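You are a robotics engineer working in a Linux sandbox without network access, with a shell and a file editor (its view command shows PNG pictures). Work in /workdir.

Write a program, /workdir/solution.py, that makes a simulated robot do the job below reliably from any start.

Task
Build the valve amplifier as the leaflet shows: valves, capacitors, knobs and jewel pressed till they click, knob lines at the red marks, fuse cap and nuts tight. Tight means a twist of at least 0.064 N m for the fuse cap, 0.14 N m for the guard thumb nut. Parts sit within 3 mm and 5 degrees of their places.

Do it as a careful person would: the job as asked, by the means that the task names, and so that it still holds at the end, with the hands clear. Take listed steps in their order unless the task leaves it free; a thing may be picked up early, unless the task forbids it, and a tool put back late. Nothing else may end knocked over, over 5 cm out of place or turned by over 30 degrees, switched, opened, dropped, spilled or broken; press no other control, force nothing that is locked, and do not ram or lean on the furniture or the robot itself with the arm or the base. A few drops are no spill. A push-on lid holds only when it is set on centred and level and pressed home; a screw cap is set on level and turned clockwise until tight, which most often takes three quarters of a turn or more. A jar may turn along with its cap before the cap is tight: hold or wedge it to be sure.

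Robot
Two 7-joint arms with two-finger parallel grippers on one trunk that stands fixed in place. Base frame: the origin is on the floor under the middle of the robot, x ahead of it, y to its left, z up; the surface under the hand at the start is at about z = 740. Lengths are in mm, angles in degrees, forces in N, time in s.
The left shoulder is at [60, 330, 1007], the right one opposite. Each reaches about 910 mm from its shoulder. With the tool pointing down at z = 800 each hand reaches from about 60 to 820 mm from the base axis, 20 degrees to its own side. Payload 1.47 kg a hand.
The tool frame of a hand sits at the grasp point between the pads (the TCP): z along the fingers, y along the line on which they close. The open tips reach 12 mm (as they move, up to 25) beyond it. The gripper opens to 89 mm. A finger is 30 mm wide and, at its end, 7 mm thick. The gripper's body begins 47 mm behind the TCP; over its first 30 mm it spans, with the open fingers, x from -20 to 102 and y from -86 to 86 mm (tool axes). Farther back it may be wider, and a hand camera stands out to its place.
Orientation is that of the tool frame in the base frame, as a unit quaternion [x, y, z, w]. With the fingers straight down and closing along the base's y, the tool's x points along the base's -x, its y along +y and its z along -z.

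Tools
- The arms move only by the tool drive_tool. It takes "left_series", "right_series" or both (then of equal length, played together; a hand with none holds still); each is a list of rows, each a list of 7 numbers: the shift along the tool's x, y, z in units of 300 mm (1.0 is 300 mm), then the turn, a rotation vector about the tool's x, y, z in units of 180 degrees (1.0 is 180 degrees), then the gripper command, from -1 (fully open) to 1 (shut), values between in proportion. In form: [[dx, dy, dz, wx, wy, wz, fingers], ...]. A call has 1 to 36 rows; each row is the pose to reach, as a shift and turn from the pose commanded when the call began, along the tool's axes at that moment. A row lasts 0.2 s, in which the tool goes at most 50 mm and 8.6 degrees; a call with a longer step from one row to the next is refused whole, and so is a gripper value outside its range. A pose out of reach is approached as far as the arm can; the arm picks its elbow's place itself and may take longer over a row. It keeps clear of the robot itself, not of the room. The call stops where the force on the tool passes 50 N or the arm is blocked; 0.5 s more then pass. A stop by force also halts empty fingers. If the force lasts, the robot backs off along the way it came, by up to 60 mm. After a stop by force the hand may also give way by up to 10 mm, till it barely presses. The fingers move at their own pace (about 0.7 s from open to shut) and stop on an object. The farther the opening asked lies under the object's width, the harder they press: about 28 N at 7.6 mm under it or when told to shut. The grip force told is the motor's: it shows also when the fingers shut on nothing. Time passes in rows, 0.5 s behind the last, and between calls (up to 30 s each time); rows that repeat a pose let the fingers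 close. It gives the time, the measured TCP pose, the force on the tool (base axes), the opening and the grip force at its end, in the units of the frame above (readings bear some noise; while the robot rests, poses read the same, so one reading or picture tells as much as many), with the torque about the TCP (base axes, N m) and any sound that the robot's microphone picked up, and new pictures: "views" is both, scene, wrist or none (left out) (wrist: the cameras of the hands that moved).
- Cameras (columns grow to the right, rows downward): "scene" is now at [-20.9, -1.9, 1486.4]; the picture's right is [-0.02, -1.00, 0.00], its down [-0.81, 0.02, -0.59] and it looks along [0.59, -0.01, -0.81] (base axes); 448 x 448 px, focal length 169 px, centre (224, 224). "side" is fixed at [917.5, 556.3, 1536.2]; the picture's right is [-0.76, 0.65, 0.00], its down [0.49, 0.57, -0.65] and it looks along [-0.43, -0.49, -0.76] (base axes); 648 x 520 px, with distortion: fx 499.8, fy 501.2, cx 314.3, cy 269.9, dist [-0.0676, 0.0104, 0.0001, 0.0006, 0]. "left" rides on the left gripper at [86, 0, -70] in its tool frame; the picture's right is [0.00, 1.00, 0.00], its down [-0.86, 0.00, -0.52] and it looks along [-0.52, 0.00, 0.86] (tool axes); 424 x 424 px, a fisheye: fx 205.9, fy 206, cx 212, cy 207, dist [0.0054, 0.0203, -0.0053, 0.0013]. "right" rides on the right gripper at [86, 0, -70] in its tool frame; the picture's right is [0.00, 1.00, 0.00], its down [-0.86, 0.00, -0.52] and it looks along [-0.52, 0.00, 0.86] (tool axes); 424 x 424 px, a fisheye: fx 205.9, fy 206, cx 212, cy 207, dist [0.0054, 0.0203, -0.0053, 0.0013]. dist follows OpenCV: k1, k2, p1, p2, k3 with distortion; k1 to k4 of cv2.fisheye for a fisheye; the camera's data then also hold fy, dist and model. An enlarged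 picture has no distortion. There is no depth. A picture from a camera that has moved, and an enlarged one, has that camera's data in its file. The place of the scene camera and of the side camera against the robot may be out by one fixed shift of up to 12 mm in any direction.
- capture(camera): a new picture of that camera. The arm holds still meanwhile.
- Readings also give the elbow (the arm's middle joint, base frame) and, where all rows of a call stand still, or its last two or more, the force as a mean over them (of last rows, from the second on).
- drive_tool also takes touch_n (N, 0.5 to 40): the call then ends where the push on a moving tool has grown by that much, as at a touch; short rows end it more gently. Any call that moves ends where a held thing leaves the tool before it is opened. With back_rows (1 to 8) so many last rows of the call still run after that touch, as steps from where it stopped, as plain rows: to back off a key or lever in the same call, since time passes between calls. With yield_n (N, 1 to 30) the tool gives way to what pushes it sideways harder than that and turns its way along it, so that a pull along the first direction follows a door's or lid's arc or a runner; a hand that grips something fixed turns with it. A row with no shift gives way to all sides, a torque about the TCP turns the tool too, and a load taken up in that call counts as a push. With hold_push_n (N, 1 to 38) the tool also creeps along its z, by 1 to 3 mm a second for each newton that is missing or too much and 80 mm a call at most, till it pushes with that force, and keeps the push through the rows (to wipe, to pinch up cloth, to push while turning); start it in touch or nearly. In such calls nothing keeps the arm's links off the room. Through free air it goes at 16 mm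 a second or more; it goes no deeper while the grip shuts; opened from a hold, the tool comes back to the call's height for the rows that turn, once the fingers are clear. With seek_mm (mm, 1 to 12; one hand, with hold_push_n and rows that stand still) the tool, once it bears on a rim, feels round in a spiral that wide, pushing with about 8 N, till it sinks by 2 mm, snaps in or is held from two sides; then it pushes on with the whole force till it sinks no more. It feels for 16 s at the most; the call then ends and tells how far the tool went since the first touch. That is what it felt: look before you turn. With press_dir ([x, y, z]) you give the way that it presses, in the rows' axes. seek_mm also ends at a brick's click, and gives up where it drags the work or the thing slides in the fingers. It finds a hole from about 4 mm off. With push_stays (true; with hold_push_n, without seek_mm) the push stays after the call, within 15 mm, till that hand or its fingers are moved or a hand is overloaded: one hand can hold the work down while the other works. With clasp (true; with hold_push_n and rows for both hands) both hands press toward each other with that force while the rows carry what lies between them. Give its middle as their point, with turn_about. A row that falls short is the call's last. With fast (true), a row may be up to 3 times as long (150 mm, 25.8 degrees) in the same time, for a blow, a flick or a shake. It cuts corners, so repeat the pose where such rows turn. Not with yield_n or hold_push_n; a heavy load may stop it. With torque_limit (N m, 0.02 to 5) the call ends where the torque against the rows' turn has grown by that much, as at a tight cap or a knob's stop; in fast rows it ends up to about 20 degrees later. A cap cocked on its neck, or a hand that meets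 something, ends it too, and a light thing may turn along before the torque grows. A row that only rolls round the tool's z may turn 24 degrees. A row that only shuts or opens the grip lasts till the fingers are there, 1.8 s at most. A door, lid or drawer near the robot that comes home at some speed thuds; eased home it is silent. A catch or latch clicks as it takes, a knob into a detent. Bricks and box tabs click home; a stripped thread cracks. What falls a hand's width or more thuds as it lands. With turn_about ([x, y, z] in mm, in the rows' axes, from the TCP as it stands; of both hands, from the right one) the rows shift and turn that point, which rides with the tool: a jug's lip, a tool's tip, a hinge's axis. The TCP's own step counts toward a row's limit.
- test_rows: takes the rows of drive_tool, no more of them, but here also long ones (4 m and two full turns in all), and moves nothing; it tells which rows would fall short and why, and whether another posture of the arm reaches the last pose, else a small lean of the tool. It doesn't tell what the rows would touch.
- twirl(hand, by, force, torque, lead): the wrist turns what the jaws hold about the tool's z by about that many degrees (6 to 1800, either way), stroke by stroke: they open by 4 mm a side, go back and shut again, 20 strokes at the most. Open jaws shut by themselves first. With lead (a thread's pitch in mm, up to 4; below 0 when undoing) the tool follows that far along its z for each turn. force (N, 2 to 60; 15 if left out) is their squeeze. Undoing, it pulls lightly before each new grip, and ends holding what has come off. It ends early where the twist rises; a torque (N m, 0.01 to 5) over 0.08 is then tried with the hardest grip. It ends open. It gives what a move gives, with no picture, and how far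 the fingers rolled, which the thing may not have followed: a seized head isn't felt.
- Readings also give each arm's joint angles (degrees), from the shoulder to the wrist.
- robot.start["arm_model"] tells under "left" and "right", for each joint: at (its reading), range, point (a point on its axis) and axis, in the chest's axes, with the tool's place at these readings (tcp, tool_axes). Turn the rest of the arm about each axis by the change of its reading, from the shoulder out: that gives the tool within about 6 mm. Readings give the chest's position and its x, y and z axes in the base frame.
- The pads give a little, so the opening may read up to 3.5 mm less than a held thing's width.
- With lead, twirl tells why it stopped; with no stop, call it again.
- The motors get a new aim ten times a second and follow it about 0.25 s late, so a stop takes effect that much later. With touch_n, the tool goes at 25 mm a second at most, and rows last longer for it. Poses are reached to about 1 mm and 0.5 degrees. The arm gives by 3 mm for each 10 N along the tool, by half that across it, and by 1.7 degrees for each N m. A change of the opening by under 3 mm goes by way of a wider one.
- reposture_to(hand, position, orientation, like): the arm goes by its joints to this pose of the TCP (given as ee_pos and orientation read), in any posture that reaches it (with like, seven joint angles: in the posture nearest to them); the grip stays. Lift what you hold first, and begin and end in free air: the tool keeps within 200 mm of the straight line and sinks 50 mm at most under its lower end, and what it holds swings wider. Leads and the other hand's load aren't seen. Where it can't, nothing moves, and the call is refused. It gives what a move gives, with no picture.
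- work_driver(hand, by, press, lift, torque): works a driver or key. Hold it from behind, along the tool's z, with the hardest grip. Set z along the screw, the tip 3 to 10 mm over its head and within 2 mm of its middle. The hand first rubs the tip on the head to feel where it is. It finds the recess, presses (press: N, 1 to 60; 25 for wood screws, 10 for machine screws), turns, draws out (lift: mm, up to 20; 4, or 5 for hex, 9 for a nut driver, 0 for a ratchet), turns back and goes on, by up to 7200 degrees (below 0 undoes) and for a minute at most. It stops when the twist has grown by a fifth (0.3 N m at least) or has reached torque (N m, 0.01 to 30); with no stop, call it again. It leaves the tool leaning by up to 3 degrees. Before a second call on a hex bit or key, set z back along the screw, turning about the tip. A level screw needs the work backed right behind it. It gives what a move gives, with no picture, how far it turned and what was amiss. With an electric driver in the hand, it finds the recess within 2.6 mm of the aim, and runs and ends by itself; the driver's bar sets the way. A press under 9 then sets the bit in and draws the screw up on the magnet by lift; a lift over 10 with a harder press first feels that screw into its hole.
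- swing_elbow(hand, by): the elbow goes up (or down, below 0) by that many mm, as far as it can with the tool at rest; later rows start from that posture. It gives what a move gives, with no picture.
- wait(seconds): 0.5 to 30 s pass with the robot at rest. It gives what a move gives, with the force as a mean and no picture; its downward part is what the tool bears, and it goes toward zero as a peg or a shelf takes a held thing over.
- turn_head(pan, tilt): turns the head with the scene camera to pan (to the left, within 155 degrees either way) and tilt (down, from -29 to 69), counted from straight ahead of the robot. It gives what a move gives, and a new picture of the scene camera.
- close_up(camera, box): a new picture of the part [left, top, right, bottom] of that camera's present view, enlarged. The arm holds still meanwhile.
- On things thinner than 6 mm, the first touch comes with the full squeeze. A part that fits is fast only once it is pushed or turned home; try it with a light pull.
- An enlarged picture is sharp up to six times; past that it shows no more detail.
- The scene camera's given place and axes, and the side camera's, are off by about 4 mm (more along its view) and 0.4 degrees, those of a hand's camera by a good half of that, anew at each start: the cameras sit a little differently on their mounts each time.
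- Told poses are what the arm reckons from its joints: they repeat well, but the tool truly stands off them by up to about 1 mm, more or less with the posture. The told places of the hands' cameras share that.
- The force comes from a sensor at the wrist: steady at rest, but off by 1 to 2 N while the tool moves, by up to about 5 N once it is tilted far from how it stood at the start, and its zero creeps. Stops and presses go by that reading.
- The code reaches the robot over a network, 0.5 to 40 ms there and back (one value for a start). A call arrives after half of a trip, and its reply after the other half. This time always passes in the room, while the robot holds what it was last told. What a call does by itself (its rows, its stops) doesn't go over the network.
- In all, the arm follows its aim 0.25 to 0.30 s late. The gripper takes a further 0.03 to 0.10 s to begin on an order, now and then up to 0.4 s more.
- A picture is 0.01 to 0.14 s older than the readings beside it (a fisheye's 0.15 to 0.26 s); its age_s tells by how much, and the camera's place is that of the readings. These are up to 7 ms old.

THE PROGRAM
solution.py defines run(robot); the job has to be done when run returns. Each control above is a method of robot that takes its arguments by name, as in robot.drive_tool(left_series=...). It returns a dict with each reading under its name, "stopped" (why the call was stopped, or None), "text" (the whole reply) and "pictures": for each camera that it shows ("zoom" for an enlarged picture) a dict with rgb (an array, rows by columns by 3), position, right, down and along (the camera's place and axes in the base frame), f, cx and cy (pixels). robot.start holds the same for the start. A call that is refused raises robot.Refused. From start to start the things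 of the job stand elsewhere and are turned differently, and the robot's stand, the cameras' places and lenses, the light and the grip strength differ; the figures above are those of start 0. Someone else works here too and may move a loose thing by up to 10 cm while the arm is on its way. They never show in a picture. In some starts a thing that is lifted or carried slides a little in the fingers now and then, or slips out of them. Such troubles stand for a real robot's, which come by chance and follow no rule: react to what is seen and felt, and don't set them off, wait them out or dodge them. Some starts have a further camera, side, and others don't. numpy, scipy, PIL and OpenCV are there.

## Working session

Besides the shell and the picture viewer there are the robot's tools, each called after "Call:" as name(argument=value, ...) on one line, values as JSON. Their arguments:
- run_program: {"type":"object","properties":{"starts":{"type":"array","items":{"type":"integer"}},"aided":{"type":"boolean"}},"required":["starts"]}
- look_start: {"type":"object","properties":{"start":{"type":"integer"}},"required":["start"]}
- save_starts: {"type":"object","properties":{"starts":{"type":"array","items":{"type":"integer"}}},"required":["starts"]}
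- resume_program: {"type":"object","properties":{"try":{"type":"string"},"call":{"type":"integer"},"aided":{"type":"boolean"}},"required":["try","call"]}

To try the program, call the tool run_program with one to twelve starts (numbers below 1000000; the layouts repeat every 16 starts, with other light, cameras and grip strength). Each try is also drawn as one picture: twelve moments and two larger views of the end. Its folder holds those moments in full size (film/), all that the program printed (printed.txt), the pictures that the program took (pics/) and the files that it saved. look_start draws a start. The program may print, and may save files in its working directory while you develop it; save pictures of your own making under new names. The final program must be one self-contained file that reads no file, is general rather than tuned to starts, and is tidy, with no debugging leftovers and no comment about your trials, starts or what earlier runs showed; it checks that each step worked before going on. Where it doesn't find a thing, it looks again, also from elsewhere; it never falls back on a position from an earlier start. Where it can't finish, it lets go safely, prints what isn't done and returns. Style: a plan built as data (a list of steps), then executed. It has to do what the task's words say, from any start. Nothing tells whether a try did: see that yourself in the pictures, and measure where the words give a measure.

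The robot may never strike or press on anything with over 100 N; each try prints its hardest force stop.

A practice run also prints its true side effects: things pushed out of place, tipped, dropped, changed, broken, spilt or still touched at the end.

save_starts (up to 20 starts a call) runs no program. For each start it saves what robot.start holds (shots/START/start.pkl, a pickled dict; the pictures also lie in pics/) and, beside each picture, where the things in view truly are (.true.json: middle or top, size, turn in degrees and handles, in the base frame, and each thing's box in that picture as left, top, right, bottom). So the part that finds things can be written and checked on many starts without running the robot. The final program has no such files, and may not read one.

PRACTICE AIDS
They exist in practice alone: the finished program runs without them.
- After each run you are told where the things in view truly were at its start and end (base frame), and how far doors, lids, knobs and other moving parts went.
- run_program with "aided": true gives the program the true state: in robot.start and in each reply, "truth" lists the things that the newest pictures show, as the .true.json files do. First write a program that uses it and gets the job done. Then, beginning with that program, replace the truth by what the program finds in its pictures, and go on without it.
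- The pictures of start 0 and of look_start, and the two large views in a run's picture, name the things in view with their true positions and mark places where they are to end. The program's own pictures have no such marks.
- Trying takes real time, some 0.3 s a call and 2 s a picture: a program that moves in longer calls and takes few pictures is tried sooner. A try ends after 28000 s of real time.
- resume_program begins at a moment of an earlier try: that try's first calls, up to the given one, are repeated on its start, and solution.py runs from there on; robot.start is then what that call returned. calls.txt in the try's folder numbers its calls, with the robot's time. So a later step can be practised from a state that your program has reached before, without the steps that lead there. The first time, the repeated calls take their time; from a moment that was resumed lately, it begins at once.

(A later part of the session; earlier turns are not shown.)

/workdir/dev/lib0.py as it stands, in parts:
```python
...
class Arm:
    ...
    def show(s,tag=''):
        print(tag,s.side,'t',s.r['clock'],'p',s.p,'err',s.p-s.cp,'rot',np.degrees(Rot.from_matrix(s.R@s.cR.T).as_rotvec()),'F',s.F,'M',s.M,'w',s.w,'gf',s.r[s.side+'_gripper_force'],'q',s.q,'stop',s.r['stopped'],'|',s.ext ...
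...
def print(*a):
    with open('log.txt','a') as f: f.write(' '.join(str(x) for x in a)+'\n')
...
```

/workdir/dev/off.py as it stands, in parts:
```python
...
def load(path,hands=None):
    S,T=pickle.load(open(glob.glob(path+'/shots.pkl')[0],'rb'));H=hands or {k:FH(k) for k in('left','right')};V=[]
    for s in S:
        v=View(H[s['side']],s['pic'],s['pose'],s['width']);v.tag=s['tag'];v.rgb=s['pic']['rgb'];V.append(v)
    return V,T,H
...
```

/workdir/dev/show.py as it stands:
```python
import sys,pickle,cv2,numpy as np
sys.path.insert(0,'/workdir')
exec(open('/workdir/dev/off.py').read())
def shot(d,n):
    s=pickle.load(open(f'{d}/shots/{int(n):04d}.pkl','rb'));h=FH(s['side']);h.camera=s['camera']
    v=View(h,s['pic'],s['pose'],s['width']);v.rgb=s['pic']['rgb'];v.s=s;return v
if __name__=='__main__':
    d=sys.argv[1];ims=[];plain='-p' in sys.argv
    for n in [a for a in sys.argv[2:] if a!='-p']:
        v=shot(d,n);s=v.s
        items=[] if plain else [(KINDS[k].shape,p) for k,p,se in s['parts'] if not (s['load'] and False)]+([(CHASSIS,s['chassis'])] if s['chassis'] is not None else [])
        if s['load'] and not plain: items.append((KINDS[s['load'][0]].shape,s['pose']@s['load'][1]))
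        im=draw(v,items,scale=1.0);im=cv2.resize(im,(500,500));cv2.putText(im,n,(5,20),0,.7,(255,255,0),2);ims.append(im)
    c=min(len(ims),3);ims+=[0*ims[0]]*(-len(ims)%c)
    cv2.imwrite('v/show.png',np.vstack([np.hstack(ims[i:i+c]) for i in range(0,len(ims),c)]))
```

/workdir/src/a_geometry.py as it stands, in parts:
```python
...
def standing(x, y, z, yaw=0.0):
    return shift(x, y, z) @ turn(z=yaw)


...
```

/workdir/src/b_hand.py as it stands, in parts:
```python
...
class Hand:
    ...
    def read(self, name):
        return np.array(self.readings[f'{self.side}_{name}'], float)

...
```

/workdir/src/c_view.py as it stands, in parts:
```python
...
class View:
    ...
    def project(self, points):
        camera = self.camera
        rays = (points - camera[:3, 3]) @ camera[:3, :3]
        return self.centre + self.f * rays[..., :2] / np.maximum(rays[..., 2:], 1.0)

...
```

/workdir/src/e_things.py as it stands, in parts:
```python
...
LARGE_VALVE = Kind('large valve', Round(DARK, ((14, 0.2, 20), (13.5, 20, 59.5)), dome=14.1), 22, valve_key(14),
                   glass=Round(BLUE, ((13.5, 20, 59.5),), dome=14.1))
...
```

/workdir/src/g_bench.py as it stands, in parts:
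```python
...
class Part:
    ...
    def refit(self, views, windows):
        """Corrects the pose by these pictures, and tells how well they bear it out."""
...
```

```bash
cd /workdir && grep -E "TOTAL|REFUSED" runs/019_start0/log.txt | cut -c1-150; grep -E '^[01] ' runs/019_start0/log.txt | grep -v REFUSED | sed -E 's/\. / /g; s/\.\]/]/g; s/  +/ /g' | awk '{k=$2 $3 $4; a[k]=a[k] "\n" $0} END{for(k in a) print a[k]}' | grep -v '^$' | cut -c1-175 | head -50;  grep -E '^[01] ' runs/019_start0/log.txt | grep -v REFUSED | sed -E 's/.*\] [0-9.]+ //' | cut -c1-60 | sort | uniq -c
```

```text
TOTAL 0 0 0
TOTAL 1 0 0
0 [516.06 -93.83 775 ] 47 30 like [ 22 0 0 100 0 90 -23] got [-20 -8 46 135 37 27 -50] 134.2 every row is in reach
1 [516.06 -93.83 775 ] 47 30 like [ 22 -6 0 137 0 22 -23] got [ 43 -6 -17 136 22 23 -40] 304.0 every row is in reach
0 [ 500.84 -474.28 775 ] 48 30 like [ -3 0 0 100 0 90 -66] got [ 7 13 -15 104 -21 82 -49] 64.8 every row is in reach
1 [ 500.84 -474.28 775 ] 48 30 like [ -3 13 0 105 0 82 -66] got [ 7 13 -14 104 -21 82 -49] 235.8 every row is in reach
0 [534.78 -63.59 775 ] -79 40 like [ 46 0 0 100 0 90 107] got [ 51 31 -10 81 -29 90 125] 53.0 every row is in reach
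1 [534.78 -63.59 775 ] -79 40 like [ 46 31 0 82 0 92 107] got [ 62 33 -25 81 -22 88 121] 224.7 every row is in reach
0 [ 673.87 -415.93 775 ] 126 20 like [ -14 0 0 100 0 90 -133] got [ -20 52 18 41 0 102 -133] 131.7 every row is in reach
1 [ 673.87 -415.93 775 ] 126 20 like [ -14 51 0 42 0 103 -133] got [ -18 52 10 42 6 102 -135] 301.3 every row is in reach
0 [ 441.61 -155.4 775 ] 71 50 like [ -1 0 0 100 0 90 -64] got [ 46 -25 -36 152 55 35 -104] 78.1 every row is in reach
1 [ 441.61 -155.4 775 ] 71 50 like [ -1 -16 0 156 0 20 -64] got [ 49 -26 -38 152 54 34 -103] 249.2 every row is in reach
0 [ 471.41 -390.13 775 ] -154 0 like [ -8 0 0 100 0 90 145] got [-32 -10 22 129 4 60 142] 72.5 every row is in reach
1 [ 471.41 -390.13 775 ] -154 0 like [ -8 -9 0 129 0 60 145] got [-11 -9 2 129 0 60 145] 243.6 every row is in reach
0 [ 621.4 -168.21 775 ] 112 30 like [ 3 0 0 100 0 90 -97] got [ 1 29 5 82 27 79 -114] 66.8 every row is in reach
1 [ 621.4 -168.21 775 ] 112 30 like [ 3 29 0 83 0 78 -97] got [ -9 30 19 83 20 77 -110] 237.9 every row is in reach
0 [ 394.7 -449.77 775 ] -102 30 like [ 4 0 0 100 0 90 87] got [ 17 -20 -18 140 -37 71 119] 171.9 every row is in reach
1 [ 394.7 -449.77 775 ] -102 30 like [ 4 -18 0 142 0 65 87] got [-24 -20 19 141 -26 64 109] 338.4 every row is in reach
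0 [ 424.27 -239.51 775 ] -86 20 like [ 29 0 0 100 0 90 102] got [ 33 -13 -8 132 -22 70 121] 167.3 every row is in reach
1 [ 424.27 -239.51 775 ] -86 20 like [ 29 -12 0 133 0 68 102] got [ 10 -13 14 132 -17 68 117] 334.8 every row is in reach
0 [558.12 -31.05 775 ] 136 20 like [ 22 0 0 100 0 90 -105] got [ 20 28 5 81 17 78 -116] 45.8 every row is in reach
1 [558.12 -31.05 775 ] 136 20 like [ 22 28 0 82 0 79 -105] got [ 16 28 10 81 14 78 -114] 215.9 every row is in reach
0 [ 613.17 -453.36 775 ] -151 30 like [-22 0 0 100 0 90 132] got [ 8 8 -28 117 40 42 105] 40.7 every row is in reach
1 [ 613.17 -453.36 775 ] -151 30 like [-22 7 0 119 0 34 132] got [-41 7 23 118 31 38 110] 210.8 every row is in reach
0 [ 411.49 -224.77 775 ] 127 40 like [ -7 0 0 100 0 90 -110] got [ -7 -0 4 122 30 87 -139] 34.0 every row is in reach
1 [ 411.49 -224.77 775 ] 127 40 like [ -7 1 0 124 0 85 -110] got [ -5 -1 3 123 30 86 -139] 203.9 every row is in reach
0 [ 612.57 -558.11 775 ] 10 60 like [-34 0 0 100 0 90 -57] got [-104 51 74 129 -48 -4 -16] 30.4 every row is in reach
1 [ 612.57 -558.11 775 ] 10 60 like [-34 12 0 133 0 -17 -57] got [-104 52 75 129 -48 -3 -17] 199.6 every row is in reach
0 [ 595.49 -149.37 775 ] 124 0 like [ 19 0 0 100 0 90 -106] got [ 0 20 22 94 -8 67 -100] 162.2 every row is in reach
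1 [ 595.49 -149.37 775 ] 124 0 like [ 19 19 0 95 0 67 -106] got [ 16 19 4 94 -1 67 -105] 329.7 every row is in reach
0 [ 353.54 -104.23 775 ] 14 40 like [ 53 0 0 100 0 90 32] got [ 49 -40 -8 165 -54 28 70] 148.7 every row is in reach
1 [ 353.54 -104.23 775 ] 14 40 like [ 53 -39 0 169 0 17 32] got [ 27 -42 17 168 -23 18 48] 318.2 every row is in reach
0 [373.28 -74.37 775 ] 93 50 like [ 10 0 0 100 0 90 -70] got [ 64 -27 -42 151 48 41 -105] 116.9 every row is in reach
1 [373.28 -74.37 775 ] 93 50 like [ 10 -16 0 154 0 33 -70] got [ 64 -27 -42 151 48 41 -105] 287.2 every row is in reach
0 [ 510.05 -364.82 775 ] 69 40 like [ 16 0 0 100 0 90 -73] got [ 26 13 -16 107 -30 85 -49] 63.6 every row is in reach
1 [ 510.05 -364.82 775 ] 69 40 like [ 16 13 0 109 0 85 -73] got [ 26 13 -16 107 -30 85 -49] 234.6 every row is in reach
0 [524.39 -90.17 775 ] 167 30 like [ 38 0 0 100 0 90 -133] got [ 51 -1 -17 127 -37 38 -108] 58.3 every row is in reach
1 [524.39 -90.17 775 ] 167 30 like [ 38 -1 0 129 0 31 -133] got [ 18 -1 16 127 -36 38 -108] 229.9 every row is in reach
0 [ 445.8 -506.19 775 ] 52 40 like [-49 0 0 100 0 90 -84] got [ -14 -7 -29 131 41 65 -116] 47.5 every row is in reach
1 [ 445.8 -506.19 775 ] 52 40 like [-49 -4 0 134 0 60 -84] got [ -18 -6 -25 131 41 65 -116] 218.5 every row is in reach
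0 [ 504.41 -527.11 775 ] -2 40 like [-33 0 0 100 0 90 -30] got [-54 -14 29 143 64 23 -76] 124.3 every row is in reach
1 [ 504.41 -527.11 775 ] -2 40 like [-33 -12 0 149 0 7 -30] got [ 6 -15 -30 147 39 12 -59] 294.3 every row is in reach
0 [ 428.34 -286.52 775 ] -103 30 like [-16 0 0 100 0 90 104] got [-26 -22 16 143 41 64 72] 95.2 every row is in reach
1 [ 428.34 -286.52 775 ] -103 30 like [-16 -20 0 145 0 56 104] got [ 5 -22 -13 144 30 58 80] 265.3 every row is in reach
0 [ 439.05 -200.69 775 ] 25 40 like [ 15 0 0 100 0 90 -9] got [-10 -37 34 161 67 22 -57] 151.9 every row is in reach
1 [ 439.05 -200.69 775 ] 25 40 like [ 15 -33 0 167 0 7 -9] got [ 26 -34 -9 167 4 7 -12] 320.2 every row is in reach
0 [ 497.37 -116.54 775 ] -74 40 like [ 5 0 0 100 0 90 94] got [-15 7 25 117 40 67 65] 97.4 every row is in reach
1 [ 497.37 -116.54 775 ] -74 40 like [ 5 8 0 119 0 62 94] got [-10 7 20 117 41 68 64] 267.5 every row is in reach
0 [ 421.6 -186.76 775 ] -81 30 like [ 41 0 0 100 0 90 104] got [ 15 -6 21 126 -26 75 126] 156.2 every row is in reach
1 [ 421.6 -186.76 775 ] -81 30 like [ 41 -4 0 127 0 74 104] got [ 16 -5 20 126 -25 75 126] 323.7 every row is in reach
0 [ 561.85 -328.3 775 ] 105 30 like [ 16 0 0 100 0 90 -100] got [ 32 5 -20 116 -33 61 -76] 145.0 every row is in reach
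1 [ 561.85 -328.3 775 ] 105 30 like [ 16 6 0 118 0 57 -100] got [ 34 6 -23 116 -32 61 -77] 315.0 every row is in reach
     90 every row is in reach
```

```bash
cd /workdir && python3 - <<'EOF'
import glob,pickle,numpy as np
exec(open('/workdir/dev/show.py').read().split("if __name__")[0])
ims=[]
for d in ('17','20','27','28'):
    best=None
    for f in sorted(glob.glob(f'runs/018_start{d}/shots/00*.pkl')):
        s=pickle.load(open(f,'rb'))
        for t in s['truth'] or []:
            if t['name']=='guard plate':
                v=shot(f'runs/018_start{d}',f[-8:-4]);e=np.linalg.norm(v.project(np.array([t['centre']],float))[0]-v.centre)
                if best is None or e<best[0]: best=(e,v)
    ims.append(cv2.resize(np.clip(best[1].rgb[:,:,::-1]*1.2,0,255).astype(np.uint8),(600,600)))
cv2.imwrite('v/show.png',np.vstack([np.hstack(ims[:2]),np.hstack(ims[2:])]))
v=shot('runs/018_start20',332);P=Part(LARGE_VALVE,standing(938,-311,740));print(P.refit([v],(6,4,3,2,1.5,1)))
v=shot('runs/018_start20',347);P=Part(LARGE_VALVE,standing(715,-268,746));print(P.refit([v],(6,4,3,2,1.5,1)))
EOF
grep -h "^confirm" runs/018_start*/log.txt | sed -E 's/\[[^]]*\]//g' | awk '{k=$2" "$3; if($3=="support"){k=$2}; a[k]=a[k]" "$NF} END{for(k in a) print k, a[k]}'
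```

```text
0.37427502302993126
0.22908078005828933
small valve  0.48 0.4 0.4 0.66 0.6 0.63 0.65 0.57 0.56 0.53 0.56 0.54 0.56 0.51 0.47 0.62 0.55 0.55 0.43 0.42 0.47 0.64 0.58 0.59 0.62 0.63 0.61
transformer cover  0.65 0.6 0.52 0.63 0.56 0.6
capacitor  0.57 0.62 0.65 0.58 0.7 0.69 0.68 0.66 0.67 0.73 0.57 0.5 0.57 0.56 0.03 0.72 0.64 0.56 0.51 0.59 0.62 0.71 0.65 0.71 0.62 0.68 0.73 0.77 0.83 0.73 0.58 0.68 0.7 0.75
large valve  0.42 0.46 0.45 0.5 0.56 0.53 0.59 0.51 0.5 0.29 0.23 0.29 0.16 0.23 0.01 0.23 0.01 0.14 0.6 0.62 0.62 0.61 0.61 0.63 0.64 0.63 0.63 0.55 0.57 0.56 0.72 0.65 0.65 0.73 0.66 0.47 0.0 0.72 0.69 0.67 0.66 0.62 0.58
fuse cap  0.76 0.65 0.71 0.79
fuse  0.62 0.53 0.6 0.48
```

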